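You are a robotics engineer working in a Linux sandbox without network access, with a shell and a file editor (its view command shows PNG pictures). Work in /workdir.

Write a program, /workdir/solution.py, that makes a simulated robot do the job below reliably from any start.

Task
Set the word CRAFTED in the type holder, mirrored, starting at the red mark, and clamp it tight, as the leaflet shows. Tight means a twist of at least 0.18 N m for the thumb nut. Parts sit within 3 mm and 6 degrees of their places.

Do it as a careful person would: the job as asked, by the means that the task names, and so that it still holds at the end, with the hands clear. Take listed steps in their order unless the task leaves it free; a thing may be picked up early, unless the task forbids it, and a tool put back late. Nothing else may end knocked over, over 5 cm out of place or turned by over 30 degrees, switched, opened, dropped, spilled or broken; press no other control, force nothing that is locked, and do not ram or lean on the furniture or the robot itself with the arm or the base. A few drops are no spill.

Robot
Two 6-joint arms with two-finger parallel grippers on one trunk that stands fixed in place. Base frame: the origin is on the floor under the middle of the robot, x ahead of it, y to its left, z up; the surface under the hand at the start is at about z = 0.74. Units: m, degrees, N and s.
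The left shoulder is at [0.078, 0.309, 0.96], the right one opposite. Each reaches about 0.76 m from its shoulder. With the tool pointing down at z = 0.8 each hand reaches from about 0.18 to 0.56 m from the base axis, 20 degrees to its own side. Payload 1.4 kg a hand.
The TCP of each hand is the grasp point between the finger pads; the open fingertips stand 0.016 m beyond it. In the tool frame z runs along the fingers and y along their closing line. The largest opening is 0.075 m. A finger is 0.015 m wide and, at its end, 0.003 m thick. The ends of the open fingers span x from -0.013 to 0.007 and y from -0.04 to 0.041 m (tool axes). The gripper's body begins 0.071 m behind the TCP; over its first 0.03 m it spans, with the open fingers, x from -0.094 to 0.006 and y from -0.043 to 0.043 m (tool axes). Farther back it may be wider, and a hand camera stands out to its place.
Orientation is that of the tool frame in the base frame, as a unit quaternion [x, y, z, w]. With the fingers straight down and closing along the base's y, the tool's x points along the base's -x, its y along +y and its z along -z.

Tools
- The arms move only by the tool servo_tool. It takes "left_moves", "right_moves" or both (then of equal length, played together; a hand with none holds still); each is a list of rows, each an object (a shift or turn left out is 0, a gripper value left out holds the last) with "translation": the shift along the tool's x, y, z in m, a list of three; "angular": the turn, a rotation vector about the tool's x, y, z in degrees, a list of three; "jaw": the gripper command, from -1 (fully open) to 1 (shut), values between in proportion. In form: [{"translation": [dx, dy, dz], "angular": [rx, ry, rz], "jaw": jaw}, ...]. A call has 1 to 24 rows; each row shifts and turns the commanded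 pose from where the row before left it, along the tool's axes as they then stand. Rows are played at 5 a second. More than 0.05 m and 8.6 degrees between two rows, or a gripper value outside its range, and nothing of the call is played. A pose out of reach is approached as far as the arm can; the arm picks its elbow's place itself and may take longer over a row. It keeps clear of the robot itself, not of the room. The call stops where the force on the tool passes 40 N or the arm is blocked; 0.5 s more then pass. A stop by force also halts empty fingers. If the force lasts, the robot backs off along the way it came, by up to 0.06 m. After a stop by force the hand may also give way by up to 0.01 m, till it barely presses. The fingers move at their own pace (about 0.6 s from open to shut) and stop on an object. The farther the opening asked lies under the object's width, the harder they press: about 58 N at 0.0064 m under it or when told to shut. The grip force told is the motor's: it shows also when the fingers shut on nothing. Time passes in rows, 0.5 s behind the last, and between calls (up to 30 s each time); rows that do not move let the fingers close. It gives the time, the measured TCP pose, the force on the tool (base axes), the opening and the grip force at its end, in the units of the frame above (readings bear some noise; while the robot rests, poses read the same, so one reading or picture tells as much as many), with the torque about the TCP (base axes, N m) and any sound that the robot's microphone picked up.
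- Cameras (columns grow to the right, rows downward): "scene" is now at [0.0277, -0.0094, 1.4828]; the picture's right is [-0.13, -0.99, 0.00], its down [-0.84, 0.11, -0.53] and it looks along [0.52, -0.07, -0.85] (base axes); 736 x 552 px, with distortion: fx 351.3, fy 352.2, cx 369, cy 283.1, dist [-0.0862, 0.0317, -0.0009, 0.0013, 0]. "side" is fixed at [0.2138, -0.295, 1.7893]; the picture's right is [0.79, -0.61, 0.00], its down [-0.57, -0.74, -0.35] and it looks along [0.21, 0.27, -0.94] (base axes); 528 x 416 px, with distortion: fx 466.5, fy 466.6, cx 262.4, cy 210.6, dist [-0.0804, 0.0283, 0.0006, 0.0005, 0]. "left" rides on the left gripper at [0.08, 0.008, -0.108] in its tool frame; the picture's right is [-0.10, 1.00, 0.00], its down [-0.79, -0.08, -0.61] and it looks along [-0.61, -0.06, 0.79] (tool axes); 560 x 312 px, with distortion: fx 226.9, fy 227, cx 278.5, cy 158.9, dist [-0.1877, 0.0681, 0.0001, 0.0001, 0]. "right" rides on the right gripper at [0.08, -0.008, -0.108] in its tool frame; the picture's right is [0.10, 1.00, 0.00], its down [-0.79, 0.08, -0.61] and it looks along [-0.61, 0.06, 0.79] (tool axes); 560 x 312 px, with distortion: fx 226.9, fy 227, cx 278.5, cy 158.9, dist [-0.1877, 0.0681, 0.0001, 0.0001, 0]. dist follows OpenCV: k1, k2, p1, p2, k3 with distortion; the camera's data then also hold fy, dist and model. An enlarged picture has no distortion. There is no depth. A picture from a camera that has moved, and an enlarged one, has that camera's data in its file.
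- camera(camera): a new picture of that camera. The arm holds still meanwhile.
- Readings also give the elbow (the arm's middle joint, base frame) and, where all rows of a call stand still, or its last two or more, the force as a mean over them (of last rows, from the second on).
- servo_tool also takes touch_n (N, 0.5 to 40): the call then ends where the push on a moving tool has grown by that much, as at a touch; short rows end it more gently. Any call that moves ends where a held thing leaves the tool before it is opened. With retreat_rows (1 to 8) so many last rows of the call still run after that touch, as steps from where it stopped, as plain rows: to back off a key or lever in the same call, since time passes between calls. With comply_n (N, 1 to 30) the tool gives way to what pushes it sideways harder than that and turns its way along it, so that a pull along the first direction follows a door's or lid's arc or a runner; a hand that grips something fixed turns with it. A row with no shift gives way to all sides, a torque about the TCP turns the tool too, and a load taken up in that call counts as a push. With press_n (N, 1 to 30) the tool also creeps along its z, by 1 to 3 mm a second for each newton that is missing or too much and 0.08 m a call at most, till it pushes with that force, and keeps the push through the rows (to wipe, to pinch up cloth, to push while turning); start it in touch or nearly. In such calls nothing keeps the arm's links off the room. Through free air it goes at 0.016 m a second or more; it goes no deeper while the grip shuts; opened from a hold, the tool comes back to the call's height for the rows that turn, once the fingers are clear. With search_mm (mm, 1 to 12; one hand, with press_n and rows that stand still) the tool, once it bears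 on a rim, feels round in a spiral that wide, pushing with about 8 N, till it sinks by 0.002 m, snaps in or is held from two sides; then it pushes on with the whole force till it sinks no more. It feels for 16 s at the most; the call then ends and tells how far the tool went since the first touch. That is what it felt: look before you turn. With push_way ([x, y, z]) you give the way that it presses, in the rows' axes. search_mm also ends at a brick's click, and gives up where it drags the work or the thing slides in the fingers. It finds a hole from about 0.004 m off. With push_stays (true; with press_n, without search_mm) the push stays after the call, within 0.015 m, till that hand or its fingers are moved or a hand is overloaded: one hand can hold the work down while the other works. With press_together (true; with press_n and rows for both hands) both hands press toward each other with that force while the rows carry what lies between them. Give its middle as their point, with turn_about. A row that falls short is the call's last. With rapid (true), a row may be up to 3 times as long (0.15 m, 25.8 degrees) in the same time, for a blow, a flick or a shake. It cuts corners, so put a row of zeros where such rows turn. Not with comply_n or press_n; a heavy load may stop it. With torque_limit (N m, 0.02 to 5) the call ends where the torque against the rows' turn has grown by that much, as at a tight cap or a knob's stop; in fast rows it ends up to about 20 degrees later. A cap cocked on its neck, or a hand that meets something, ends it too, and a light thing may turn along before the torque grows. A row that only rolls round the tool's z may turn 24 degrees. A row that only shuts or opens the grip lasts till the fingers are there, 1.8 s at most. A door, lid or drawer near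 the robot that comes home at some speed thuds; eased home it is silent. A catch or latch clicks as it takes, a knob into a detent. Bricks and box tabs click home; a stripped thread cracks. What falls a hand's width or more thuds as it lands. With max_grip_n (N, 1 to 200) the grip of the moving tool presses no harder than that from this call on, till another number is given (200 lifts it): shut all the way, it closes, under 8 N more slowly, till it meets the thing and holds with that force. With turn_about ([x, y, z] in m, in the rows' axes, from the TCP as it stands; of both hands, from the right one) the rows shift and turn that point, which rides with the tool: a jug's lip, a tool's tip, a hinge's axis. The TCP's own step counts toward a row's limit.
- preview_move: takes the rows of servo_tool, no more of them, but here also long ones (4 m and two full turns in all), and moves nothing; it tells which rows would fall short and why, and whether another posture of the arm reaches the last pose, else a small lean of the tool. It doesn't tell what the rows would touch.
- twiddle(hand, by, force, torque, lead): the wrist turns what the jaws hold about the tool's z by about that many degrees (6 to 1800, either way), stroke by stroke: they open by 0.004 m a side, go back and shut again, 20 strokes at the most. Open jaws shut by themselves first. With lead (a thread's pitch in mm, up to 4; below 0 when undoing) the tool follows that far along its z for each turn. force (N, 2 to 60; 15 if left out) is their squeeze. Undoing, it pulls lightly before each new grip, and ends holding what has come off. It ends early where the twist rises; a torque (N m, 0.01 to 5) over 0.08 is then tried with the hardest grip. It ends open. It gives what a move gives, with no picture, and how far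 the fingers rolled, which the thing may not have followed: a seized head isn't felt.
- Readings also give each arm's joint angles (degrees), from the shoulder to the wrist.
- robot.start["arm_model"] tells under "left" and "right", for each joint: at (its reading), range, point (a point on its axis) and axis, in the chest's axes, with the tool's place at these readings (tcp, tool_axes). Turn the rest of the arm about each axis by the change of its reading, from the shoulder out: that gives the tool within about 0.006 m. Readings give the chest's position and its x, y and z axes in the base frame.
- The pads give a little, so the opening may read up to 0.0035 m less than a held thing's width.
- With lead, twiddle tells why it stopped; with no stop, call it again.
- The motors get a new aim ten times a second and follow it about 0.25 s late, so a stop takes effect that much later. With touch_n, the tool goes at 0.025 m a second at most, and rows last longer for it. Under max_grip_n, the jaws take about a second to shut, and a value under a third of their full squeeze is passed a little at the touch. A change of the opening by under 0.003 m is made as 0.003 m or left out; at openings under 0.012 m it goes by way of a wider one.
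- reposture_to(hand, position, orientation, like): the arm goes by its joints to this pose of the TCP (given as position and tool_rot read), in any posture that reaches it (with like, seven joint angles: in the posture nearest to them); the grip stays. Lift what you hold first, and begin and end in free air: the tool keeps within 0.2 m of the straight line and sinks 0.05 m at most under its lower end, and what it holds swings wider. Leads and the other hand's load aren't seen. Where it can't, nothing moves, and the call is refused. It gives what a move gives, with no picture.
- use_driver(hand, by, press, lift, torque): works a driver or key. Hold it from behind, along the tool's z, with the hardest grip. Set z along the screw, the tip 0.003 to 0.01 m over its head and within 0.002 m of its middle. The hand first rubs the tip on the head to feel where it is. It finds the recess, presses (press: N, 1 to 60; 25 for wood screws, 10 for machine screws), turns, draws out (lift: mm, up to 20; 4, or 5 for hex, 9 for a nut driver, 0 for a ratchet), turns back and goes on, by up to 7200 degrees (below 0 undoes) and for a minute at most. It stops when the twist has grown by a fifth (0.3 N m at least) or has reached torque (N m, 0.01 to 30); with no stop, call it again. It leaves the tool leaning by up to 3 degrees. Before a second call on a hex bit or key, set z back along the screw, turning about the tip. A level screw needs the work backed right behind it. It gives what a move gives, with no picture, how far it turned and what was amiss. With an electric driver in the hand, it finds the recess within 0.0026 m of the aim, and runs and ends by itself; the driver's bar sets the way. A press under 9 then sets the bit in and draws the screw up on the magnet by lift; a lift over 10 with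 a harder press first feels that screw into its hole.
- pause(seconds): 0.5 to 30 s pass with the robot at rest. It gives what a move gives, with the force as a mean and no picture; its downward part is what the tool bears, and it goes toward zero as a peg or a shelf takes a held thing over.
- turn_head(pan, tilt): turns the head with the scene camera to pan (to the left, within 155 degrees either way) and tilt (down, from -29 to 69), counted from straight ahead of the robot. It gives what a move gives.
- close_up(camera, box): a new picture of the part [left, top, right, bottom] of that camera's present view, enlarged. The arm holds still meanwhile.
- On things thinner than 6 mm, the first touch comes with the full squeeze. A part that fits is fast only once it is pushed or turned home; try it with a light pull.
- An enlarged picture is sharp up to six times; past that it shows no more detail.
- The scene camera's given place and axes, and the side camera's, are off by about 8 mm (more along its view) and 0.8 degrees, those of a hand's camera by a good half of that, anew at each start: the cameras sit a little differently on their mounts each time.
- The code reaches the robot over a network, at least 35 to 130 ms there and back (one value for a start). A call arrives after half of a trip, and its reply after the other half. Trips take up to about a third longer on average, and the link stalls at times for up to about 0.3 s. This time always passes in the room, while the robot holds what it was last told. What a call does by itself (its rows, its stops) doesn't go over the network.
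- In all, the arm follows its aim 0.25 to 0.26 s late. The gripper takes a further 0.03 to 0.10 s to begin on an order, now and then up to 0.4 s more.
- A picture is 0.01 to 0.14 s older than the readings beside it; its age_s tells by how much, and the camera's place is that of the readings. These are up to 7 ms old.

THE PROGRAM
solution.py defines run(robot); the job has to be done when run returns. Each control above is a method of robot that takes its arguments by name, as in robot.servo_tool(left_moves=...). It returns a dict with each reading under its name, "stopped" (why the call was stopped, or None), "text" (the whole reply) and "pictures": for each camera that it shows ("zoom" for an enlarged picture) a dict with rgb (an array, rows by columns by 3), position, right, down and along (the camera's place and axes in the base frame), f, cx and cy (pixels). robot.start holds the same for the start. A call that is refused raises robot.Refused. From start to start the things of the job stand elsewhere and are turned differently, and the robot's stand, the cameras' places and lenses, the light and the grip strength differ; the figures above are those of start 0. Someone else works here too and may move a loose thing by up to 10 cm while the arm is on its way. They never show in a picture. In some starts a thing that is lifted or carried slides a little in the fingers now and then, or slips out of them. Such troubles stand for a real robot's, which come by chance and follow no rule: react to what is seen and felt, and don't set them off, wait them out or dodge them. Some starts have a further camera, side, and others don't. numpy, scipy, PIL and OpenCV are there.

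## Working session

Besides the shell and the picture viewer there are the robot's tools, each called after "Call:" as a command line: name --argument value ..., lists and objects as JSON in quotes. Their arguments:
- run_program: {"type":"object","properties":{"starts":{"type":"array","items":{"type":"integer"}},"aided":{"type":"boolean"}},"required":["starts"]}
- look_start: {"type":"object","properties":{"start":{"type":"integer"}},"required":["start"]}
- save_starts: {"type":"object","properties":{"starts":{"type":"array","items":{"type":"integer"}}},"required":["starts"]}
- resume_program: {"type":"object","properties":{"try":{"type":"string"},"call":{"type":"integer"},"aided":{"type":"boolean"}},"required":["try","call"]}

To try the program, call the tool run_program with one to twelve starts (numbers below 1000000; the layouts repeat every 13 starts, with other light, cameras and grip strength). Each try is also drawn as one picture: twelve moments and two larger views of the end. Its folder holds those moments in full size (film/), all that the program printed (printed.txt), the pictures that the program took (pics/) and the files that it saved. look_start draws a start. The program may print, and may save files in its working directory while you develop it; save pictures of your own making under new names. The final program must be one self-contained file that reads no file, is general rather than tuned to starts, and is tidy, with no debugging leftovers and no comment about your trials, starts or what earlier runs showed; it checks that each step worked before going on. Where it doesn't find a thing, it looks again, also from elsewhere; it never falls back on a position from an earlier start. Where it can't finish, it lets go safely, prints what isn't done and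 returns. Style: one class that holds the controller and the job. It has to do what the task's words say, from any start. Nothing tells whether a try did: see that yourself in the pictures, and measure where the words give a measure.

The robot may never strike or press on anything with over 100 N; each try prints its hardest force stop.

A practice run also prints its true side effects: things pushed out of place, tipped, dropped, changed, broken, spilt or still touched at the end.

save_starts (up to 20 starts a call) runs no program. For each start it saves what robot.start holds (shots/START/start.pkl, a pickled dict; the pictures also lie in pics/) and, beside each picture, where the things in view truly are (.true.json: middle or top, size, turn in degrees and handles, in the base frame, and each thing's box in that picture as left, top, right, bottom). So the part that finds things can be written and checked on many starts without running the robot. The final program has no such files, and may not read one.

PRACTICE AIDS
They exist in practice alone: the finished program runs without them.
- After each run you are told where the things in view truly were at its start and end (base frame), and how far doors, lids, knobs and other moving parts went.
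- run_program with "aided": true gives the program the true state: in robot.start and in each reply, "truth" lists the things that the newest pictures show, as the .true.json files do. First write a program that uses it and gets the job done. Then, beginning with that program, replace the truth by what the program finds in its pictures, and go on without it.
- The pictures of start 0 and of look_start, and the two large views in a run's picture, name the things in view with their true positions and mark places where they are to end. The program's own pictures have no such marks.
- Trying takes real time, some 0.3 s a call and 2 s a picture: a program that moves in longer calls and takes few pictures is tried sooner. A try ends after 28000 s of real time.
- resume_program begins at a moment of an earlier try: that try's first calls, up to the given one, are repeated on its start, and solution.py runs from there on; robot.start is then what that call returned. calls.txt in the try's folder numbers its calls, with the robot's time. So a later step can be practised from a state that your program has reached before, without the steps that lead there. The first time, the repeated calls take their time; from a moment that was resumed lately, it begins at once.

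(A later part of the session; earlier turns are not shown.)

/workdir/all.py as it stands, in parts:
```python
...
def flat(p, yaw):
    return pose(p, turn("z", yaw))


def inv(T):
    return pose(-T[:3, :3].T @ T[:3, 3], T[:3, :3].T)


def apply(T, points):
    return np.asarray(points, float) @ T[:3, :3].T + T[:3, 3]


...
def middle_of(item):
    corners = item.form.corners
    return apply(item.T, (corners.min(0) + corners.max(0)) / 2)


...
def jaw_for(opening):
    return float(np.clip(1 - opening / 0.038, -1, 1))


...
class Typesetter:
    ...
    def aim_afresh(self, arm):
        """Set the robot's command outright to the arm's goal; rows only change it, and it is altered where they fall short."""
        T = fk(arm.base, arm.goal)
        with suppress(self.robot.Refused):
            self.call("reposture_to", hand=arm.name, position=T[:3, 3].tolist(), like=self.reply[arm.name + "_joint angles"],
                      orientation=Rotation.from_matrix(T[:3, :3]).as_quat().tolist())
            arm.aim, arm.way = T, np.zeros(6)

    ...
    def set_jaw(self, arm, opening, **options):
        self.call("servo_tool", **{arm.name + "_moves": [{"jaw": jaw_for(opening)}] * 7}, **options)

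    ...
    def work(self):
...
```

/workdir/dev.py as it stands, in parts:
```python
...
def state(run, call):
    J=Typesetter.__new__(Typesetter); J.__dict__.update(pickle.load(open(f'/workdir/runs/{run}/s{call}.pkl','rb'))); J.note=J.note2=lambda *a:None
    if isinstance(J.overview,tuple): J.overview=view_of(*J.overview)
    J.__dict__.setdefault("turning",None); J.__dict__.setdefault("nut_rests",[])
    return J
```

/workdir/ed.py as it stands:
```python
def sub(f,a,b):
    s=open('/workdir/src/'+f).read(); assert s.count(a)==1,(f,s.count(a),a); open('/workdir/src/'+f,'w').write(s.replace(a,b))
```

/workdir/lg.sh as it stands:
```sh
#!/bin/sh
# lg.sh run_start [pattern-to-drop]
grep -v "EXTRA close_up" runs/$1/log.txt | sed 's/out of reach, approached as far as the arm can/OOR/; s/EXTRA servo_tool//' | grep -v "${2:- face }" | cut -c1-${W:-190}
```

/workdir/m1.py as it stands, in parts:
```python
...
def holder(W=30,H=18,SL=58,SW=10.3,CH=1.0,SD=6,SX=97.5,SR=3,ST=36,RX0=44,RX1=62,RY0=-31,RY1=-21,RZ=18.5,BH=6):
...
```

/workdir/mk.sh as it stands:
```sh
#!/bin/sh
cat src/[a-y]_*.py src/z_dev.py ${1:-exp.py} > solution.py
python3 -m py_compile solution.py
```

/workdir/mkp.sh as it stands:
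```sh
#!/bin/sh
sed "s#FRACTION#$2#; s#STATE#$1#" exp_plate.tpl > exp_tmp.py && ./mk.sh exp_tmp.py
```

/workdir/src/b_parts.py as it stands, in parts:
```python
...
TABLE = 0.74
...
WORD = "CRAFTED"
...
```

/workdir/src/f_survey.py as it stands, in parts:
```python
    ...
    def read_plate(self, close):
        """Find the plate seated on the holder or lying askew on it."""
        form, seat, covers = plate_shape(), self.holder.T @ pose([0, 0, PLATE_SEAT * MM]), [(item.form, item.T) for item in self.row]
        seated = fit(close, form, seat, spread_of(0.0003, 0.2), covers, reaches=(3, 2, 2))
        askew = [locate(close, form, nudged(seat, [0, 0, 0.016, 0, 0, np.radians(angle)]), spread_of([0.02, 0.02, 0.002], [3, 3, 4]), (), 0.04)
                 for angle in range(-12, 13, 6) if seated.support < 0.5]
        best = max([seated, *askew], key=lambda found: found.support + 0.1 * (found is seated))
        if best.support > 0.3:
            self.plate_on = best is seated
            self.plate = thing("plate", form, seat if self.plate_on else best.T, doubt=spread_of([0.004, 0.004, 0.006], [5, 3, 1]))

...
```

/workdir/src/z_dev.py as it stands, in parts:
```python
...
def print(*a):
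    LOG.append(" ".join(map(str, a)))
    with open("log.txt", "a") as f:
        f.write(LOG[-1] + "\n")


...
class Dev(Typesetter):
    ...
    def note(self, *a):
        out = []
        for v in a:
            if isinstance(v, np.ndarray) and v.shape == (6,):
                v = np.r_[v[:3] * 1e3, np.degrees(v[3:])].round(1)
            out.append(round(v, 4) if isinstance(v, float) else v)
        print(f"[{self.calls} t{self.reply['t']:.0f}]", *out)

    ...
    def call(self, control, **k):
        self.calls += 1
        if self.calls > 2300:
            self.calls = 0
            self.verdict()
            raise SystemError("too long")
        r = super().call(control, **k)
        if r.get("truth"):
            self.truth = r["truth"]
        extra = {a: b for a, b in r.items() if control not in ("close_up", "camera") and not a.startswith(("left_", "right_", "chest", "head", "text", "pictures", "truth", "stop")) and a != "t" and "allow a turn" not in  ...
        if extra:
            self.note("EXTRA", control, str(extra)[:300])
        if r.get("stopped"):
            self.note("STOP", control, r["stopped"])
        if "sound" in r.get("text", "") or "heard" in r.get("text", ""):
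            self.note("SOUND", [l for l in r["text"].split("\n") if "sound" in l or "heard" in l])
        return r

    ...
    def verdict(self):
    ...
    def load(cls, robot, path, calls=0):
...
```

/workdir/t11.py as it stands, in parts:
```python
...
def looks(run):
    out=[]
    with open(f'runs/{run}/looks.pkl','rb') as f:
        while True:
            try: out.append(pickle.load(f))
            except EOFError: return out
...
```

Call:
resume_program --try "026_start13" --call 389 --aided true

```text
start 13: the program ran to its end; ended at 939 s after 62 calls; force stops 0; side effects: none; picture: runs/030_start13/film.png
truly, at the start (base frame, m): type holder middle [0.501, -0.076, 0.758], turned -95.0 degrees; brass letter c middle [0.577, 0.231, 0.761], turned -21.0 degrees; brass letter r middle [0.648, 0.182, 0.755], turned -161.0 degrees; brass letter a middle [0.408, 0.007, 0.755], turned 15.0 degrees; brass letter f middle [0.655, 0.124, 0.755], turned 46.0 degrees; brass letter t middle [0.56, 0.11, 0.761], turned 84.0 degrees; brass letter e middle [0.415, 0.222, 0.755], turned -82.0 degrees; brass letter d middle [0.593, 0.165, 0.761], turned -85.0 degrees; blank spacer middle [0.657, -0.394, 0.752], turned -180.0 degrees; clamp plate middle [0.575, -0.335, 0.756], turned -90.0 degrees; thumb nut middle [0.505, -0.33, 0.751], turned 90.0 degrees; thumb nut middle [0.384, -0.284, 0.745], turned -113.0 degrees; yellow duster middle [0.541, 0.434, 0.75], its own corners [[0.682, 0.357, 0.741], [0.617, 0.542, 0.741], [0.438, 0.536, 0.743], [0.431, 0.359, 0.741]], 58% lying open; clamp plate board middle [0.54, -0.335, 0.747], turned -90.0 degrees; brass letter p middle [0.487, 0.165, 0.761], turned 88.0 degrees; brass letter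 g middle [0.54, 0.165, 0.761], turned -95.0 degrees
truly, at the end (base frame, m): type holder middle [0.501, -0.076, 0.758], turned -95.0 degrees; brass letter c middle [0.497, -0.127, 0.765], turned -96.0 degrees; brass letter r middle [0.498, -0.112, 0.765], turned -95.0 degrees; brass letter a middle [0.5, -0.096, 0.765], turned -95.0 degrees; brass letter f middle [0.501, -0.081, 0.765], turned -95.0 degrees; brass letter t middle [0.502, -0.068, 0.765], turned -95.0 degrees; brass letter e middle [0.504, -0.055, 0.765], turned -95.0 degrees; brass letter d middle [0.505, -0.041, 0.765], turned -95.0 degrees; blank spacer middle [0.506, -0.026, 0.763], turned -94.0 degrees; clamp plate middle [0.501, -0.076, 0.764], turned 84.0 degrees; thumb nut middle [0.505, -0.33, 0.751], turned 90.0 degrees; thumb nut middle [0.384, -0.284, 0.745], turned -113.0 degrees; yellow duster middle [0.541, 0.434, 0.75], its own corners [[0.682, 0.357, 0.741], [0.617, 0.542, 0.741], [0.438, 0.536, 0.743], [0.431, 0.359, 0.741]], 58% lying open; clamp plate board middle [0.54, -0.335, 0.747], turned -90.0 degrees; brass letter p middle [0.487, 0.165, 0.761], turned 88.0 degrees
cpu 17; setbacks 1: the right arm dropped it x1 []
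```

```bash
cd /workdir && W=220 ./lg.sh 030_start13 | head -50
```

```text
[4 t800] PLATE False ([0.566, -0.35, 0.756], -89, 0) [([0.575, -0.335, 0.756], -90.0, 0)]
[4 t800] survey 6 []
[4 t800] advance plate upright right direct [-4.0, 67.0, 47.0, 63.0, -15.0, 86.0]
[14 t830] take plate [ 1.7 -1.3  1.1]
[21 t852] take plate [1.3 0.6 0.7]
[28 t870] DROP plate 33 36 0.0
Looking again, as the right arm dropped it.
[36 t879] plate 0.12 0.86 0.761 0.8
[36 t879] PLATE False ([0.51, -0.161, 0.763], -131, 1) [([0.521, -0.147, 0.764], 48.0, 0)]
[36 t879] survey 6 []
[36 t879] advance plate upright right direct [17.0, 48.0, 82.0, 36.0, 8.0, -31.0]
[41 t900] take plate [ 1.7 -0.   0.5]
[49 t916] line_up plate [ 0.8  0.  19.7 -0.  -0.2 -0.1]
[52 t924] line_up plate [ 0.2  0.1 13.6 -0.6 -0.2  0. ]
[54 t928] lowered -0.0026 [-0.6 -0.3 -3.  -1.8 -0.  -0.3]
[61 t938] stud 1 0.2 29.3
[61 t938] stud -1 0.18 34.1
[61 t938] PLATE True ([0.489, -0.09, 0.764], -95, 0) [([0.501, -0.076, 0.764], 84.0, 0)]
[62 t938] end c(51,0,25) r(36,0,25) a(20,1,25) f(5,0,25) t(-8,0,25) e(-21,1,25) d(-35,1,25) spacer(-50,1,23) plate(0,0,24)
```

```bash
cd /workdir && ./mkp.sh 026_start13/s389.pkl 0.91
```

```text
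(no output)
```

Call:
resume_program --try "026_start13" --call 389 --aided true

```text
start 13: the program ran to its end; ended at 929 s after 61 calls; force stops 0; side effects: none; picture: runs/031_start13/film.png
truly, at the start (base frame, m): type holder middle [0.501, -0.076, 0.758], turned -95.0 degrees; brass letter c middle [0.577, 0.231, 0.761], turned -21.0 degrees; brass letter r middle [0.648, 0.182, 0.755], turned -161.0 degrees; brass letter a middle [0.408, 0.007, 0.755], turned 15.0 degrees; brass letter f middle [0.655, 0.124, 0.755], turned 46.0 degrees; brass letter t middle [0.56, 0.11, 0.761], turned 84.0 degrees; brass letter e middle [0.415, 0.222, 0.755], turned -82.0 degrees; brass letter d middle [0.593, 0.165, 0.761], turned -85.0 degrees; blank spacer middle [0.657, -0.394, 0.752], turned -180.0 degrees; clamp plate middle [0.575, -0.335, 0.756], turned -90.0 degrees; thumb nut middle [0.505, -0.33, 0.751], turned 90.0 degrees; thumb nut middle [0.384, -0.284, 0.745], turned -113.0 degrees; yellow duster middle [0.541, 0.434, 0.75], its own corners [[0.682, 0.357, 0.741], [0.617, 0.542, 0.741], [0.438, 0.536, 0.743], [0.431, 0.359, 0.741]], 58% lying open; clamp plate board middle [0.54, -0.335, 0.747], turned -90.0 degrees; brass letter p middle [0.487, 0.165, 0.761], turned 88.0 degrees; brass letter g middle [0.54, 0.165, 0.761], turned -95.0 degrees
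truly, at the end (base frame, m): type holder middle [0.501, -0.076, 0.758], turned -95.0 degrees; brass letter c middle [0.497, -0.127, 0.765], turned -95.0 degrees; brass letter r middle [0.498, -0.112, 0.765], turned -96.0 degrees; brass letter a middle [0.5, -0.096, 0.765], turned -96.0 degrees; brass letter f middle [0.501, -0.081, 0.765], turned -96.0 degrees; brass letter t middle [0.502, -0.068, 0.765], turned -95.0 degrees; brass letter e middle [0.503, -0.055, 0.765], turned -95.0 degrees; brass letter d middle [0.505, -0.04, 0.765], turned -95.0 degrees; blank spacer middle [0.506, -0.026, 0.762], turned -94.0 degrees; clamp plate middle [0.501, -0.076, 0.764], turned 85.0 degrees; thumb nut middle [0.505, -0.33, 0.751], turned 90.0 degrees; thumb nut middle [0.384, -0.284, 0.745], turned -113.0 degrees; yellow duster middle [0.541, 0.434, 0.75], its own corners [[0.682, 0.357, 0.741], [0.617, 0.542, 0.741], [0.438, 0.536, 0.743], [0.431, 0.359, 0.741]], 58% lying open; clamp plate board middle [0.54, -0.335, 0.747], turned -90.0 degrees; brass letter p middle [0.487, 0.165, 0.761], turned 88.0 degrees
cpu 14; setbacks 1: the right arm dropped it x1 []
```

```bash
cd /workdir && W=220 ./lg.sh 031_start13 | head -40; ./mkp.sh 026_start13/s389.pkl 1.0
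```

```text
[4 t800] PLATE False ([0.566, -0.35, 0.756], -89, 0) [([0.575, -0.335, 0.756], -90.0, 0)]
[4 t800] survey 6 []
[4 t800] advance plate upright right direct [-4.0, 67.0, 47.0, 63.0, -15.0, 86.0]
[12 t823] take plate [-0.1 -1.1 -0.8]
[19 t842] DROP plate 38 41 0.0
Looking again, as the right arm dropped it.
[27 t852] plate 0.223 0.83 0.744 2.4
[27 t852] PLATE False ([0.557, -0.141, 0.746], -88, 2) [([0.569, -0.127, 0.745], 91.0, 2)]
[27 t852] survey 6 []
[27 t852] advance plate upright right direct [15.0, 69.0, 46.0, 57.0, 24.0, -75.0]
[33 t870] take plate [-0.1 -0.1  0.8]
[42 t889] line_up plate [ 0.   2.  19.9  0.1  0.3 -0. ]
[46 t901] line_up plate [-0.7  0.6 19.5 -0.1  0.3 -0.2]
[48 t906] line_up plate [ 0.6  0.7 14.8 -0.1 -0.2 -0.1]
[51 t914] line_up plate [-0.   0.2 13.6 -0.1 -0.   0. ]
[53 t918] lowered -0.0 [ 0.1 -0.7  0.2 -0.8 -0.3  0. ]
[60 t928] stud 1 0.22 34.5
[60 t928] stud -1 0.19 34.3
[60 t928] PLATE True ([0.489, -0.09, 0.764], -95, 0) [([0.501, -0.076, 0.764], 85.0, 0)]
[61 t928] end c(51,0,25) r(36,0,25) a(20,1,25) f(5,0,25) t(-8,0,25) e(-21,0,25) d(-36,1,25) spacer(-50,1,22) plate(0,0,24)
```

Call:
resume_program --try "026_start13" --call 389 --aided true

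```text
start 13: the program ran to its end; ended at 954 s after 65 calls; force stops 0; side effects: none; picture: runs/032_start13/film.png
truly, at the start (base frame, m): type holder middle [0.501, -0.076, 0.758], turned -95.0 degrees; brass letter c middle [0.577, 0.231, 0.761], turned -21.0 degrees; brass letter r middle [0.648, 0.182, 0.755], turned -161.0 degrees; brass letter a middle [0.408, 0.007, 0.755], turned 15.0 degrees; brass letter f middle [0.655, 0.124, 0.755], turned 46.0 degrees; brass letter t middle [0.56, 0.11, 0.761], turned 84.0 degrees; brass letter e middle [0.415, 0.222, 0.755], turned -82.0 degrees; brass letter d middle [0.593, 0.165, 0.761], turned -85.0 degrees; blank spacer middle [0.657, -0.394, 0.752], turned -180.0 degrees; clamp plate middle [0.575, -0.335, 0.756], turned -90.0 degrees; thumb nut middle [0.505, -0.33, 0.751], turned 90.0 degrees; thumb nut middle [0.384, -0.284, 0.745], turned -113.0 degrees; yellow duster middle [0.541, 0.434, 0.75], its own corners [[0.682, 0.357, 0.741], [0.617, 0.542, 0.741], [0.438, 0.536, 0.743], [0.431, 0.359, 0.741]], 58% lying open; clamp plate board middle [0.54, -0.335, 0.747], turned -90.0 degrees; brass letter p middle [0.487, 0.165, 0.761], turned 88.0 degrees; brass letter g middle [0.54, 0.165, 0.761], turned -95.0 degrees
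truly, at the end (base frame, m): type holder middle [0.501, -0.076, 0.758], turned -95.0 degrees; brass letter c middle [0.496, -0.127, 0.765], turned -95.0 degrees; brass letter r middle [0.498, -0.112, 0.765], turned -95.0 degrees; brass letter a middle [0.499, -0.096, 0.765], turned -95.0 degrees; brass letter f middle [0.501, -0.081, 0.765], turned -95.0 degrees; brass letter t middle [0.502, -0.068, 0.765], turned -95.0 degrees; brass letter e middle [0.503, -0.055, 0.765], turned -95.0 degrees; brass letter d middle [0.505, -0.041, 0.765], turned -96.0 degrees; blank spacer middle [0.506, -0.026, 0.763], turned -94.0 degrees; clamp plate middle [0.501, -0.077, 0.764], turned 84.0 degrees; thumb nut middle [0.505, -0.33, 0.751], turned 90.0 degrees; thumb nut middle [0.384, -0.284, 0.745], turned -113.0 degrees; yellow duster middle [0.541, 0.434, 0.75], its own corners [[0.682, 0.357, 0.741], [0.617, 0.542, 0.741], [0.438, 0.536, 0.743], [0.431, 0.359, 0.741]], 58% lying open; clamp plate board middle [0.54, -0.335, 0.747], turned -90.0 degrees; brass letter p middle [0.487, 0.165, 0.761], turned 88.0 degrees
cpu 22; setbacks 1: the right arm dropped it x1 []
```

```bash
cd /workdir && W=220 ./lg.sh 032_start13 | head -40
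```

```text
[4 t800] PLATE False ([0.566, -0.35, 0.756], -89, 0) [([0.575, -0.335, 0.756], -90.0, 0)]
[4 t800] survey 6 []
[4 t800] advance plate upright right direct [-4.0, 67.0, 47.0, 63.0, -15.0, 86.0]
[12 t823] take plate [-0.4 -1.1 -1.5]
[15 t831] MOVED clamp plate [-2.  0.  0.]
[15 t831] take plate [ 1.7  0.1 -0. ]
[22 t850] DROP plate 42 43 0.0
Looking again, as the right arm dropped it.
[29 t860] PLATE False ([0.488, -0.105, 0.783], -103, 1) [([0.501, -0.092, 0.782], 77.0, 0)]
[29 t860] survey 6 []
[29 t860] advance plate upright right direct [25.0, 52.0, 71.0, 47.0, 12.0, -50.0]
[35 t888] take plate [2.3 0.5 1.7]
[37 t892] take plate [-0.7  0.9 -1. ]
[45 t906] line_up plate [ 1.7 -1.2 17.3  0.1  0.2 -0.2]
[52 t930] line_up plate [-1.3  2.2 17.3 -0.2  0.3  0.3]
[55 t938] line_up plate [ 0.1  0.7 14.7 -0.3  0.1 -0. ]
[57 t942] lowered 0.0009 [ 0.5  0.1  1.5 -0.9 -0.3 -0. ]
[64 t953] stud 1 0.19 34.7
[64 t953] stud -1 0.18 25.7
[64 t953] PLATE True ([0.489, -0.09, 0.764], -95, 0) [([0.501, -0.077, 0.764], 84.0, 0)]
[65 t953] end c(51,-1,25) r(36,0,25) a(20,-0,25) f(5,0,25) t(-8,0,25) e(-21,0,25) d(-35,1,25) spacer(-50,1,23) plate(1,0,24)
```

```bash
cd /workdir && python3 - <<'EOF'
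from dev import *
f=open('runs/032_start13/looks.pkl','rb')
while True:
    try: l=pickle.load(f)
    except EOFError: break
    if l['call']<32: print(l['call'],l['by'],round(l['found'].support,2),l['found'].T[:3,3])
EOF
```

```text
4 find_holder 0.77 [ 0.4894 -0.0902  0.74  ]
7 look 0.89 [ 0.5631 -0.3517  0.7534]
12 look 0.87 [ 0.5636 -0.3489  0.7541]
15 look 0.88 [ 0.5628 -0.3499  0.7537]
29 find_holder 0.64 [ 0.4894 -0.0901  0.74  ]
29 read_plate 0.86 [ 0.4882 -0.1051  0.7807]
29 read_plate 0.86 [ 0.4882 -0.1051  0.7806]
29 read_plate 0.39 [ 0.4842 -0.105   0.7781]
29 read_plate 0.33 [ 0.487  -0.1056  0.7795]
29 read_plate 0.25 [ 0.465  -0.0638  0.7777]
```

```bash
cd /workdir && python3 - <<'EOF'
from ed import sub
sub('f_survey.py', '''        best = max([seated, *askew], key=lambda found: found.support + 0.1 * (found is seated))
        if best.support > 0.3:
''', '''        for found in askew:
            found.support -= 0.3 - 0.03 * self.stalls
        best = max([seated, *askew], key=lambda found: found.support)
        if best.support > 0.3:
''')
EOF
cat > exp_drop2.py <<'EOF'


class Dropper(Dev):
    def plan_drops(self):
        self.rng = np.random.default_rng(int(abs(self.reply["left_position"][1]) * 1e4))
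        self.drops = list(self.rng.choice(list(WORD), 3, replace=False)) + ["spacer", "nut"]
        self.armed = None

    def take(self, arm, item, grip):
        super().take(arm, item, grip)
        if item.name in self.drops:
            self.drops.remove(item.name)
            self.armed = self.rng.uniform(0.25, 1.15)

    def play(self, arm, rows, **options):
        if self.armed is None or not arm.held:
            return super().play(arm, rows, **options)
        k, self.armed = min(int(self.armed * len(rows)), len(rows) - 1), None
        n = len(rows)
        rows = rows[:k + 3]
        rows[k]["jaw"] = jaw_for(arm.opening + 0.008)
        super().play(arm, rows, **options)
        self.set_jaw(arm, 0)
        arm.goal, arm.way = arm.read, np.zeros(6)
        self.aim_afresh(arm)
        self.note("DROP", arm.held.name, k, n, arm.opening)
        return "dropped it"


def run(robot):
    J = Dropper(robot)
    J.plan_drops()
    J.work()
    J.verdict()
EOF
sed -i 's/self.calls > 2300/self.calls > 1800/' src/z_dev.py; ./mk.sh exp_drop2.py
```

```text
(no output)
```

Call:
run_program --starts '[30,31,32,33,34,35]' --aided true

```text
start 30: the program ran to its end; ended at 2919 s after 1428 calls; force stops 0; side effects: none; picture: runs/033_start30/film.png
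truly, at the start (base frame, m): type holder middle [0.491, -0.081, 0.758], turned -81.0 degrees; brass letter c middle [0.542, 0.257, 0.761], turned 5.0 degrees; brass letter r middle [0.611, 0.257, 0.761], turned 131.0 degrees; brass letter a middle [0.412, 0.043, 0.755], turned 125.0 degrees; brass letter f middle [0.603, -0.04, 0.755], turned -104.0 degrees; brass letter t middle [0.531, 0.102, 0.761], turned 159.0 degrees; brass letter e middle [0.419, 0.133, 0.755], turned -124.0 degrees; brass letter d middle [0.653, 0.156, 0.748], turned 146.0 degrees; blank spacer middle [0.707, -0.307, 0.752], turned 170.0 degrees; clamp plate middle [0.575, -0.365, 0.756], turned -99.0 degrees; thumb nut middle [0.507, -0.349, 0.751], turned 81.0 degrees; thumb nut middle [0.414, -0.254, 0.745], turned 33.0 degrees; brass letter p middle [0.499, 0.157, 0.761], turned 92.0 degrees; brass letter g middle [0.552, 0.16, 0.761], turned -91.0 degrees; letter board middle [0.552, 0.16, 0.743], turned -87.0 degrees; clamp plate board middle [0.541, -0.36, 0.747], turned -99.0 degrees
truly, at the end (base frame, m): type holder middle [0.491, -0.081, 0.758], turned -81.0 degrees; brass letter c middle [0.499, -0.131, 0.765], turned -81.0 degrees; brass letter r middle [0.497, -0.116, 0.765], turned -81.0 degrees; brass letter a middle [0.495, -0.1, 0.765], turned -81.0 degrees; brass letter f middle [0.492, -0.086, 0.765], turned -81.0 degrees; brass letter t middle [0.491, -0.073, 0.765], turned -81.0 degrees; brass letter e middle [0.488, -0.06, 0.765], turned -81.0 degrees; brass letter d middle [0.486, -0.046, 0.765], turned -81.0 degrees; blank spacer middle [0.484, -0.03, 0.763], turned -80.0 degrees; clamp plate middle [0.492, -0.081, 0.764], turned 99.0 degrees; thumb nut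 middle [0.507, -0.177, 0.771], turned -13.0 degrees; thumb nut middle [0.477, 0.015, 0.771], turned -99.0 degrees; yellow duster middle [0.541, 0.434, 0.75], its own corners [[0.682, 0.357, 0.741], [0.617, 0.542, 0.741], [0.438, 0.536, 0.743], [0.431, 0.359, 0.741]], 58% lying open; clamp plate board middle [0.541, -0.36, 0.747], turned -99.0 degrees
cpu 339; setbacks 8: the left arm dropped it x1; the right arm dropped it x4; the A isn't where it was x1; the right arm stopped in row 1 (right hand): the held thing left the tool; the commanded pose is now the measured one x1; the fingers don't get to the brass x1 []

start 31: the program ran to its end; ended at 1615 s after 777 calls; force stops 0; side effects: none; picture: runs/033_start31/film.png
truly, at the start (base frame, m): type holder middle [0.512, -0.127, 0.758], turned -93.0 degrees; brass letter c middle [0.569, 0.169, 0.761], turned 167.0 degrees; brass letter r middle [0.648, 0.185, 0.755], turned 142.0 degrees; brass letter a middle [0.421, -0.073, 0.755], turned -94.0 degrees; brass letter f middle [0.598, 0.062, 0.761], turned -22.0 degrees; brass letter t middle [0.541, 0.028, 0.761], turned -80.0 degrees; brass letter e middle [0.437, 0.169, 0.746], turned -5.0 degrees; brass letter d middle [0.65, 0.005, 0.755], turned 57.0 degrees; blank spacer middle [0.712, -0.459, 0.752], turned 90.0 degrees; clamp plate middle [0.572, -0.387, 0.756], turned -89.0 degrees; thumb nut middle [0.502, -0.383, 0.751], turned 91.0 degrees; thumb nut middle [0.439, -0.204, 0.745], turned 155.0 degrees; yellow duster middle [0.541, 0.384, 0.75], its own corners [[0.682, 0.307, 0.741], [0.617, 0.492, 0.741], [0.438, 0.486, 0.743], [0.431, 0.309, 0.741]], 58% lying open; clamp plate board middle [0.537, -0.387, 0.747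], turned -89.0 degrees; brass letter p middle [0.479, 0.116, 0.761], turned 87.0 degrees; brass letter g middle [0.532, 0.115, 0.761], turned -96.0 degrees
truly, at the end (base frame, m): type holder middle [0.512, -0.127, 0.758], turned -93.0 degrees; brass letter c middle [0.511, -0.173, 0.765], turned -92.0 degrees; brass letter r middle [0.512, -0.158, 0.765], turned -91.0 degrees; brass letter a middle [0.317, -0.222, 0.755], turned 105.0 degrees; brass letter f middle [0.598, 0.062, 0.761], turned -22.0 degrees; brass letter t middle [0.541, 0.028, 0.761], turned -81.0 degrees; brass letter e middle [0.35, 0.014, 0.755], turned 63.0 degrees; brass letter d middle [0.65, 0.005, 0.755], turned 57.0 degrees; blank spacer middle [0.712, -0.459, 0.752], turned 90.0 degrees; clamp plate middle [0.572, -0.387, 0.756], turned -89.0 degrees; thumb nut middle [0.502, -0.383, 0.751], turned 91.0 degrees; thumb nut middle [0.439, -0.204, 0.745], turned 155.0 degrees; clamp plate board middle [0.537, -0.387, 0.747], turned -89.0 degrees; yellow duster middle [0.541, 0.384, 0.75], its own corners [[0.682, 0.307, 0.741], [0.617, 0.492, 0.741], [0.438, 0.486, 0.743], [0.431, 0.309, 0.741]], 58% lying open
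cpu 277; setbacks 11: the right arm stopped in row 5 (right hand): the held thing left the tool; the commanded pose is now the measured one x1; the left arm dropped it x1; the right arm dropped it x1; the brass isn't between the fingers x1; the right arm doesn't reach that far x1; no hand can get at the R x1; the C is not to be seen x4; the fingers don't get to the R x1 ['Not done: set the C, set the R, set the A, set the F, set the T, set the E, set the D, set the spacer, put the plate on, put a nut on, put a nut on, tighten a nut, tighten a nut, tighten a nut']

start 32: the program ran to its end; ended at 1628 s after 702 calls; force stops 0; side effects: none; picture: runs/033_start32/film.png
truly, at the start (base frame, m): type holder middle [0.519, -0.082, 0.758], turned -92.0 degrees; brass letter c middle [0.563, 0.3, 0.761], turned 112.0 degrees; brass letter r middle [0.66, 0.253, 0.755], turned -94.0 degrees; brass letter a middle [0.474, 0.161, 0.761], turned 75.0 degrees; brass letter f middle [0.66, 0.039, 0.755], turned -86.0 degrees; brass letter t middle [0.514, 0.073, 0.747], turned -155.0 degrees; brass letter e middle [0.475, 0.239, 0.761], turned -8.0 degrees; brass letter d middle [0.727, 0.157, 0.755], turned 89.0 degrees; blank spacer middle [0.647, -0.257, 0.752], turned -128.0 degrees; clamp plate middle [0.575, -0.335, 0.756], turned -90.0 degrees; thumb nut middle [0.505, -0.33, 0.751], turned 90.0 degrees; thumb nut middle [0.448, -0.132, 0.745], turned 18.0 degrees; yellow duster middle [0.541, 0.434, 0.75], its own corners [[0.682, 0.357, 0.741], [0.616, 0.542, 0.741], [0.437, 0.536, 0.743], [0.431, 0.36, 0.741]], 58% lying open; brass letter p middle [0.493, 0.195, 0.761], turned 93.0 degrees; clamp plate board middle [0.54, -0.335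, 0.747], turned -90.0 degrees; brass letter g middle [0.546, 0.199, 0.761], turned -90.0 degrees
truly, at the end (base frame, m): type holder middle [0.519, -0.082, 0.758], turned -92.0 degrees; brass letter c middle [0.518, -0.133, 0.765], turned -92.0 degrees; brass letter r middle [0.519, -0.118, 0.765], turned -92.0 degrees; brass letter a middle [0.519, -0.102, 0.765], turned -92.0 degrees; brass letter f middle [0.52, -0.087, 0.765], turned -92.0 degrees; brass letter t middle [0.52, -0.074, 0.765], turned -92.0 degrees; brass letter e middle [0.521, -0.06, 0.765], turned -91.0 degrees; brass letter d middle [0.522, -0.032, 0.765], turned -94.0 degrees; blank spacer middle [0.685, -0.23, 0.746], turned 100.0 degrees; clamp plate middle [0.575, -0.335, 0.756], turned -90.0 degrees; thumb nut middle [0.505, -0.33, 0.751], turned 90.0 degrees; thumb nut middle [0.448, -0.132, 0.745], turned 18.0 degrees; yellow duster middle [0.541, 0.434, 0.75], its own corners [[0.682, 0.357, 0.741], [0.616, 0.542, 0.741], [0.437, 0.536, 0.743], [0.431, 0.36, 0.741]], 58% lying open; clamp plate board middle [0.54, -0.335, 0.747], turned -90.0 degrees; brass letter p middle [0.494, 0.195, 0.761], turned 93.0 degrees
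cpu 216; setbacks 13: the left arm dropped it x3; the right arm dropped it x1; the spacer is not to be seen x1; no hand can get at the spacer x2; the spacer isn't where it was x5; the spacer isn't between the fingers x1 ['Not done: set the spacer, put the plate on, put a nut on, put a nut on, tighten a nut, tighten a nut, tighten a nut']

start 33: the program ran to its end; ended at 3066 s after 1379 calls; force stops 0; side effects: none; picture: runs/033_start33/film.png
truly, at the start (base frame, m): type holder middle [0.515, -0.08, 0.758], turned -90.0 degrees; brass letter c middle [0.528, 0.25, 0.761], turned -97.0 degrees; brass letter r middle [0.655, 0.205, 0.755], turned -101.0 degrees; brass letter a middle [0.437, 0.16, 0.761], turned -122.0 degrees; brass letter f middle [0.651, 0.059, 0.755], turned 175.0 degrees; brass letter t middle [0.514, 0.057, 0.749], turned -174.0 degrees; brass letter e middle [0.476, 0.261, 0.761], turned -106.0 degrees; brass letter d middle [0.719, 0.174, 0.755], turned 164.0 degrees; blank spacer middle [0.668, -0.253, 0.752], turned -176.0 degrees; clamp plate middle [0.572, -0.346, 0.756], turned -92.0 degrees; thumb nut middle [0.502, -0.339, 0.751], turned 88.0 degrees; thumb nut middle [0.412, -0.198, 0.745], turned -27.0 degrees; clamp plate board middle [0.537, -0.345, 0.747], turned -92.0 degrees; yellow duster middle [0.541, 0.434, 0.75], its own corners [[0.682, 0.357, 0.741], [0.617, 0.542, 0.741], [0.438, 0.536, 0.743], [0.431, 0.359, 0.741]], 58% lying open; brass letter p middle [0.464, 0.2, 0.761], turned 77.0 degrees; brass letter g middle [0.516, 0.189, 0.761], turned -106.0 degrees
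truly, at the end (base frame, m): type holder middle [0.515, -0.08, 0.758], turned -90.0 degrees; brass letter c middle [0.516, -0.131, 0.765], turned -90.0 degrees; brass letter r middle [0.516, -0.116, 0.765], turned -90.0 degrees; brass letter a middle [0.516, -0.1, 0.765], turned -90.0 degrees; brass letter f middle [0.516, -0.085, 0.765], turned -90.0 degrees; brass letter t middle [0.516, -0.072, 0.765], turned -90.0 degrees; brass letter e middle [0.516, -0.059, 0.765], turned -90.0 degrees; brass letter d middle [0.516, -0.044, 0.765], turned -90.0 degrees; blank spacer middle [0.516, -0.03, 0.762], turned 90.0 degrees; clamp plate middle [0.515, -0.08, 0.764], turned 90.0 degrees; thumb nut middle [0.516, 0.017, 0.771], turned 14.0 degrees; thumb nut middle [0.516, -0.177, 0.771], turned -128.0 degrees; yellow duster middle [0.541, 0.434, 0.75], its own corners [[0.682, 0.357, 0.741], [0.617, 0.542, 0.741], [0.438, 0.536, 0.743], [0.431, 0.359, 0.741]], 58% lying open; clamp plate board middle [0.537, -0.345, 0.747], turned -92.0 degrees; brass letter p middle [0.464, 0.2, 0.761], turned 77.0 degrees
cpu 532; setbacks 5: the left arm dropped it x2; the right arm dropped it x3 []

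start 34: the program ran to its end; ended at 3222 s after 1425 calls; force stops 0; side effects: none; picture: runs/033_start34/film.png
truly, at the start (base frame, m): type holder middle [0.536, 0.023, 0.758], turned -94.0 degrees; brass letter c middle [0.521, 0.315, 0.761], turned -39.0 degrees; brass letter r middle [0.654, 0.286, 0.748], turned -173.0 degrees; brass letter a middle [0.422, 0.146, 0.755], turned 36.0 degrees; brass letter f middle [0.6, 0.166, 0.761], turned -113.0 degrees; brass letter t middle [0.54, 0.203, 0.761], turned 89.0 degrees; brass letter e middle [0.403, 0.275, 0.755], turned -11.0 degrees; brass letter d middle [0.603, 0.241, 0.761], turned -1.0 degrees; blank spacer middle [0.45, -0.101, 0.752], turned -166.0 degrees; clamp plate middle [0.574, -0.256, 0.756], turned -85.0 degrees; thumb nut middle [0.504, -0.258, 0.751], turned 95.0 degrees; thumb nut middle [0.365, -0.126, 0.745], turned -15.0 degrees; brass letter p middle [0.487, 0.265, 0.761], turned 89.0 degrees; brass letter g middle [0.54, 0.265, 0.761], turned -94.0 degrees; letter board middle [0.54, 0.265, 0.743], turned -90.0 degrees; clamp plate board middle [0.539, -0.26, 0.747], turned -85.0 degrees
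truly, at the end (base frame, m): type holder middle [0.536, 0.023, 0.758], turned -94.0 degrees; brass letter c middle [0.533, -0.028, 0.765], turned -94.0 degrees; brass letter r middle [0.534, -0.013, 0.765], turned -94.0 degrees; brass letter a middle [0.535, 0.003, 0.765], turned -94.0 degrees; brass letter f middle [0.536, 0.018, 0.765], turned -94.0 degrees; brass letter t middle [0.537, 0.031, 0.765], turned -94.0 degrees; brass letter e middle [0.538, 0.044, 0.765], turned -94.0 degrees; brass letter d middle [0.539, 0.059, 0.765], turned -94.0 degrees; blank spacer middle [0.54, 0.074, 0.763], turned 86.0 degrees; clamp plate middle [0.537, 0.023, 0.764], turned -93.0 degrees; thumb nut middle [0.543, 0.12, 0.771], turned 48.0 degrees; thumb nut middle [0.53, -0.074, 0.771], turned -103.0 degrees; brass letter p middle [0.487, 0.265, 0.761], turned 89.0 degrees; yellow duster middle [0.541, 0.534, 0.75], its own corners [[0.682, 0.457, 0.741], [0.616, 0.642, 0.741], [0.437, 0.636, 0.743], [0.431, 0.46, 0.741]], 58% lying open; brass letter g middle [0.54, 0.265, 0.761], turned -94.0 degrees; letter board middle [0.54, 0.265, 0.743], turned -90.0 degrees
cpu 404; setbacks 9: the fingers don't get to the brass x2; the R isn't between the fingers x1; the right arm dropped it x2; the left arm dropped it x3; the fingers don't get to the plate x1 []

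start 35: the program ran to its end; ended at 3424 s after 1348 calls; force stops 0; side effects: none; picture: runs/033_start35/film.png
truly, at the start (base frame, m): type holder middle [0.54, 0.021, 0.758], turned -95.0 degrees; brass letter c middle [0.56, 0.361, 0.761], turned -160.0 degrees; brass letter r middle [0.587, 0.305, 0.761], turned -1.0 degrees; brass letter a middle [0.433, 0.191, 0.749], turned 103.0 degrees; brass letter f middle [0.657, 0.091, 0.755], turned -5.0 degrees; brass letter t middle [0.558, 0.184, 0.761], turned -137.0 degrees; brass letter e middle [0.383, 0.306, 0.755], turned -84.0 degrees; brass letter d middle [0.597, 0.269, 0.761], turned -85.0 degrees; blank spacer middle [0.428, -0.262, 0.752], turned 44.0 degrees; clamp plate middle [0.576, -0.25, 0.756], turned -89.0 degrees; thumb nut middle [0.506, -0.246, 0.751], turned 91.0 degrees; thumb nut middle [0.337, -0.111, 0.745], turned -145.0 degrees; brass letter p middle [0.491, 0.269, 0.761], turned 89.0 degrees; brass letter g middle [0.544, 0.269, 0.761], turned -94.0 degrees; letter board middle [0.544, 0.269, 0.743], turned -90.0 degrees; clamp plate board middle [0.541, -0.251, 0.747], turned -89.0 degrees
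truly, at the end (base frame, m): type holder middle [0.54, 0.021, 0.758], turned -95.0 degrees; brass letter c middle [0.536, -0.03, 0.765], turned -95.0 degrees; brass letter r middle [0.537, -0.015, 0.765], turned -95.0 degrees; brass letter a middle [0.539, 0.001, 0.765], turned -95.0 degrees; brass letter f middle [0.54, 0.016, 0.765], turned -95.0 degrees; brass letter t middle [0.541, 0.029, 0.765], turned -95.0 degrees; brass letter e middle [0.542, 0.042, 0.765], turned -95.0 degrees; brass letter d middle [0.543, 0.057, 0.765], turned -95.0 degrees; blank spacer middle [0.545, 0.071, 0.762], turned 86.0 degrees; clamp plate middle [0.54, 0.021, 0.764], turned -95.0 degrees; thumb nut middle [0.533, -0.076, 0.771], turned -59.0 degrees; thumb nut middle [0.549, 0.117, 0.771], turned -159.0 degrees; brass letter p middle [0.491, 0.269, 0.761], turned 89.0 degrees; yellow duster middle [0.541, 0.534, 0.75], its own corners [[0.682, 0.457, 0.741], [0.617, 0.642, 0.741], [0.438, 0.636, 0.743], [0.431, 0.459, 0.741]], 58% lying open; brass letter g middle [0.544, 0.269, 0.761], turned -94.0 degrees; letter board middle [0.544, 0.269, 0.743], turned -90.0 degrees
cpu 813; setbacks 7: the left arm dropped it x3; the left arm stopped in row 8 (left hand): the arm was blocked; the commanded pose is now the measured one x1; the fingers don't get to the brass x1; the right arm dropped it x2 []
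```

```bash
cd /workdir; W=200 ./lg.sh 033_start31 | grep -v " take \| line_up \| lowered " | tail -62
```

```text
[195 t357] row C 0.84 0.1 0.0
[199 t357] survey 13 []
[199 t357] advance R upright left (array([ 0.32, -0.16]), 120) [-8.0, 67.0, 51.0, 29.0, -18.0, 25.0]
[212 t389] DROP R 11 17 0.0
Looking again, as the left arm dropped it.
[220 t399] plate 0.226 0.73 0.754 0.1
[222 t399] survey 13 [('brass', 'h', 0.41)]
[225 t411] advance brass side right (array([0.33, 0.17]), -70) [30.0, 42.0, 98.0, 36.0, -12.0, 94.0]
[250 t468] plate 0.226 0.72 0.754 0.1
[254 t468] survey 13 [('brass', 's', 0.69)]
[257 t482] advance brass side right (array([ 0.35, -0.24]), 107) [63.0, 41.0, 119.0, -35.0, -4.0, 3.0]
[270 t518] held brass ok 0.78 [ 1.6 -0.3 -2.6  0.8  0.8  0.5]
[282 t532] survey 13 []
[282 t532] advance R upright right direct [11.0, 19.0, 134.0, 20.0, -17.0, 87.0]
[311 t586] plate 0.226 0.72 0.754 0.1
[311 t586] row R 0.83 -0.2 0.1
[313 t586] survey 12 []
[313 t586] advance A upright right direct [34.0, 40.0, 98.0, 27.0, 10.0, -49.0]
[325 t614] DROP A 6 7 0.0
Looking again, as the right arm dropped it.
[334 t626] plate 0.226 0.71 0.754 0.1
[336 t626] survey 12 [('brass', 's', 0.47)]
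[339 t638] advance brass front right (array([ 0.35, -0.1 ]), -165) [20.0, 49.0, 79.0, 42.0, 12.0, -69.0]
[346 t662] look r brass FAIL 0.93 20 item [0. 0. 0. 0. 0. 0.] tool [0. 0. 0. 0. 0. 0.]
Looking again, as the brass isn't between the fingers.
[353 t671] survey 12 [('brass', 'h', 0.44), ('unknown', 'u', 0.0)]
[356 t683] advance brass front right (array([ 0.29, -0.14]), 180) [21.0, 50.0, 77.0, 41.0, 12.0, -63.0]
[380 t766] look r brass ok 0.56 102 item [-0.1  0.8 -1.   1.9  3.6  4.6] tool [ 0.7 -2.6  3.3 -0.2 -0.3 -0.5]
[387 t790] look r brass ok 0.56 67 item [-0.3 -1.9 -0.   2.9  4.2  5.3] tool [ 1.   5.9  0.4  0.  -0.4 -0.2]
Looking again, as the right arm doesn't reach that far.
[394 t798] survey 14 [('R', 'u', 1.08), ('A', 'u', 0.97), ('C', 'u', 0.97)]
Looking again, as no hand can get at the R.
[403 t826] row C 0.77 -3.7 -0.1
[404 t826] survey 14 [('R', 'u', 1.08), ('A', 'u', 0.97)]
[436 t889] advance R upright right (array([ 0.35, -0.08]), -60) [18.0, 50.0, 80.0, 41.0, 12.0, -67.0]
[457 t933] plate 0.226 0.72 0.754 0.1
[460 t933] survey 14 [('A', 'u', 0.98)]
Looking again, as the C is not to be seen.
[497 t1018] plate 0.226 0.71 0.754 0.1
[502 t1018] survey 14 [('A', 'u', 0.97)]
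[502 t1018] advance A upright right (array([ 0.32, -0.2 ]), 105) [24.0, 38.0, 103.0, 7.0, -16.0, 27.0]
[523 t1059] plate 0.224 0.71 0.754 0.1
[528 t1059] survey 14 []
[528 t1059] advance C upright right direct [37.0, 28.0, 119.0, 26.0, 8.0, -82.0]
[554 t1111] row C 0.76 -5.0 0.0
[557 t1111] survey 14 [('R', 'u', 1.08)]
Looking again, as the C is not to be seen.
[604 t1226] plate 0.225 0.72 0.754 0.1
[604 t1226] row C 0.75 -4.9 0.1
[609 t1226] survey 14 [('R', 'u', 1.08)]
Looking again, as the C is not to be seen.
[649 t1312] plate 0.225 0.71 0.754 0.1
[649 t1312] row C 0.74 -4.9 0.1
[654 t1312] survey 14 [('R', 'u', 1.09)]
Looking again, as the C is not to be seen.
[694 t1401] plate 0.226 0.7 0.754 0.1
[694 t1401] row C 0.75 -5.0 0.1
[698 t1401] survey 14 [('R', 'u', 1.09)]
[729 t1461] advance R upright right (array([ 0.38, -0.08]), -90) [20.0, 42.0, 93.0, 21.0, -9.0, 21.0]
Looking again, as the fingers don't get to the R.
Not done: set the C, set the R, set the A, set the F, set the T, set the E, set the D, set the spacer, put the plate on, put a nut on, put a nut on, tighten a nut, tighten a nut, tighten a nut
[777 t1615] end c(46,1,25) r(31,2,25)
```

```bash
cd /workdir && W=200 ./lg.sh 033_start32 | grep -v " take \| line_up \| lowered " | tail -62 | head -48
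```

```text
[367 t806] advance F upright left (array([ 0.38, -0.24]), 180) [-26.0, 69.0, 53.0, 11.0, 11.0, -12.0]
[391 t854] survey 11 []
[391 t854] advance F upright right direct [9.0, 24.0, 127.0, 15.0, -2.0, 10.0]
[418 t912] row F 0.76 -0.4 0.1
[418 t912] survey 10 []
[418 t912] advance T upright right direct [41.0, 42.0, 96.0, 42.0, -19.0, 85.0]
[456 t1002] row T 0.77 -0.4 -0.4
[456 t1002] survey 9 []
[456 t1002] advance E upright left direct [-9.0, 27.0, 128.0, -12.0, 1.0, -2.0]
[485 t1067] row E 0.77 -1.4 -0.4
[485 t1067] survey 8 []
[485 t1067] advance D upright left (array([ 0.32, -0.04]), -45) [-15.0, 73.0, 49.0, 7.0, 11.0, -10.0]
[511 t1126] survey 8 []
[511 t1126] advance D upright right direct [40.0, 35.0, 109.0, 39.0, 26.0, -95.0]
[538 t1182] row D 0.81 -1.6 0.1
[538 t1182] row spacer 0.39 -2.6 -0.8
[538 t1182] survey 7 []
[538 t1182] advance spacer upright right direct [-3.0, 67.0, 57.0, 27.0, 36.0, -46.0]
[550 t1209] DROP spacer 3 10 0.0
Looking again, as the right arm dropped it.
[557 t1220] row spacer 0.38 -2.5 -1.0
[557 t1220] survey 7 []
Looking again, as the spacer is not to be seen.
[595 t1316] plate 0.228 0.87 0.754 0.0
[595 t1316] row spacer 0.4 -2.6 -0.9
[596 t1316] survey 7 []
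Looking again, as no hand can get at the spacer.
[626 t1391] row spacer 0.39 -2.5 -1.0
[626 t1391] survey 7 [('spacer', 's', 0.57)]
[629 t1399] advance spacer front right (array([ 0.35, -0.29]), -165) [26.0, 62.0, 57.0, 49.0, 15.0, -46.0]
[632 t1415] look r spacer FAIL 0.77 4 item [0. 0. 0. 0. 0. 0.] tool [0. 0. 0. 0. 0. 0.]
Looking again, as the spacer isn't where it was.
[636 t1421] row spacer 0.36 -2.5 -1.0
[636 t1421] survey 7 [('spacer', 'f', 0.61)]
[639 t1430] advance spacer front right (array([ 0.38, -0.21]), -165) [27.0, 64.0, 52.0, 47.0, -8.0, 24.0]
[642 t1444] look r spacer FAIL 0.99 5 item [0. 0. 0. 0. 0. 0.] tool [0. 0. 0. 0. 0. 0.]
Looking again, as the spacer isn't where it was.
[646 t1450] row spacer 0.43 -2.4 -1.0
[646 t1450] survey 7 [('spacer', 'f', 0.65)]
[649 t1459] advance spacer head left (array([0.42, 0.01]), -121) [-28.0, 62.0, 67.0, 19.0, -48.0, 51.0]
[655 t1485] look l spacer FAIL 0.76 24 item [0. 0. 0. 0. 0. 0.] tool [0. 0. 0. 0. 0. 0.]
Looking again, as the spacer isn't where it was.
[659 t1490] row spacer 0.43 -2.4 -1.0
[659 t1490] survey 7 [('spacer', 'h', 0.66)]
[662 t1499] advance spacer front right (array([ 0.31, -0.13]), 150) [28.0, 65.0, 50.0, 48.0, -9.0, 26.0]
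[665 t1514] look r spacer FAIL 0.71 5 item [0. 0. 0. 0. 0. 0.] tool [0. 0. 0. 0. 0. 0.]
Looking again, as the spacer isn't where it was.
[669 t1520] row spacer 0.38 -2.5 -0.9
```

```bash
cd /workdir && ls runs/033_start31/v0[345]*jpg | xargs -n1 basename | tr '\n' ' '; python3 - <<'EOF'
from dev import *
for c in (313,336,353,394,404,460,502,528,557,609):
    J=state('033_start31',c)
    h=[t for t in J.truth if t['name']=='type holder']
    Th=flat([0.512,-0.127,TABLE],-93)
    print(c,[ (t['name'][-1],(apply(inv(Th),t['centre'])*1e3).round().tolist(),t.get('yaw'),t.get('tilt')) for t in J.truth if t['name'][-2:] in (' c',' r',' a')], [(i.name,(apply(inv(J.holder.T),middle_of(i))*1e3).round().tolist()) for i in J.loose if i.name in ('C','R','A','brass','unknown')])
EOF
```

```text
v0313_survey.jpg v0316_look_A.jpg v0319_look_A.jpg v0336_survey.jpg v0342_look_brass.jpg v0346_look_brass.jpg v0353_survey.jpg v0359_look_brass.jpg v0366_look_brass.jpg v0373_look_brass.jpg v0380_look_brass.jpg v0387_look_brass.jpg v0394_survey.jpg v0404_survey.jpg v0439_look_R.jpg v0442_look_R.jpg v0447_held_R.jpg v0460_survey.jpg v0502_survey.jpg v0505_look_A.jpg v0507_look_A.jpg v0512_held_A.jpg v0528_survey.jpg v0531_look_C.jpg v0533_look_C.jpg v0539_held_C.jpg v0540_held_C.jpg v0540_look_holder.jpg v0543_held_C.jpg v0543_look_holder.jpg v0557_survey.jpg 313 [('c', [51.0, 2.0, 25.0], -93.0, 0), ('r', [36.0, 2.0, 25.0], -93.0, 0), ('a', [-49.0, -95.0, 15.0], -94.0, 0)] [('A', [-49.0, -96.0, 15.0])]
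336 [('c', [51.0, 2.0, 25.0], -93.0, 0), ('r', [36.0, 2.0, 25.0], -93.0, 0), ('a', [6.0, 5.0, 27.0], -3.0, 47)] [('brass', [7.0, 2.0, 17.0])]
353 [('c', [51.0, 2.0, 25.0], -93.0, 0), ('r', [36.0, 2.0, 25.0], -93.0, 0), ('a', [6.0, 5.0, 27.0], -3.0, 47)] [('brass', [4.0, 1.0, 25.0]), ('unknown', [-618.0, 64.0, 15.0])]
394 [('c', [47.0, 1.0, 25.0], -93.0, 0), ('r', [31.0, 2.0, 25.0], -93.0, 0), ('a', [11.0, 1.0, 25.0], -4.0, 0)] [('R', [30.0, -0.0, 25.0]), ('A', [11.0, -1.0, 25.0]), ('C', [47.0, -0.0, 25.0])]
404 [('c', [47.0, 1.0, 25.0], -93.0, 0), ('r', [31.0, 2.0, 25.0], -93.0, 0), ('a', [11.0, 1.0, 25.0], -4.0, 0)] [('R', [30.0, -0.0, 25.0]), ('A', [10.0, -1.0, 25.0])]
460 [('c', [-2.0, -160.0, 15.0], -60.0, 0), ('r', [-14.0, -169.0, 15.0], -60.0, 0), ('a', [11.0, 1.0, 25.0], -4.0, 0)] [('R', [-13.0, -171.0, 15.0]), ('A', [10.0, -1.0, 25.0])]
502 [('c', [-2.0, -160.0, 15.0], -60.0, 0), ('r', [-14.0, -169.0, 15.0], -60.0, 0), ('a', [11.0, 1.0, 25.0], -4.0, 0)] [('R', [-13.0, -171.0, 15.0]), ('A', [10.0, -1.0, 25.0]), ('C', [-1.0, -162.0, 15.0])]
528 [('c', [-2.0, -160.0, 15.0], -60.0, 0), ('r', [-14.0, -169.0, 15.0], -60.0, 0), ('a', [105.0, -190.0, 15.0], 105.0, 0)] [('R', [-13.0, -171.0, 15.0]), ('A', [106.0, -192.0, 15.0]), ('C', [-1.0, -162.0, 15.0])]
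557 [('c', [46.0, 1.0, 25.0], -92.0, 0), ('r', [31.0, 2.0, 25.0], -91.0, 0), ('a', [105.0, -190.0, 15.0], 105.0, 0)] [('A', [106.0, -192.0, 15.0]), ('R', [30.0, -0.0, 25.0])]
609 [('c', [46.0, 1.0, 25.0], -92.0, 0), ('r', [31.0, 2.0, 25.0], -91.0, 0), ('a', [105.0, -190.0, 15.0], 105.0, 0)] [('A', [106.0, -192.0, 15.0]), ('R', [30.0, -0.0, 25.0])]
```

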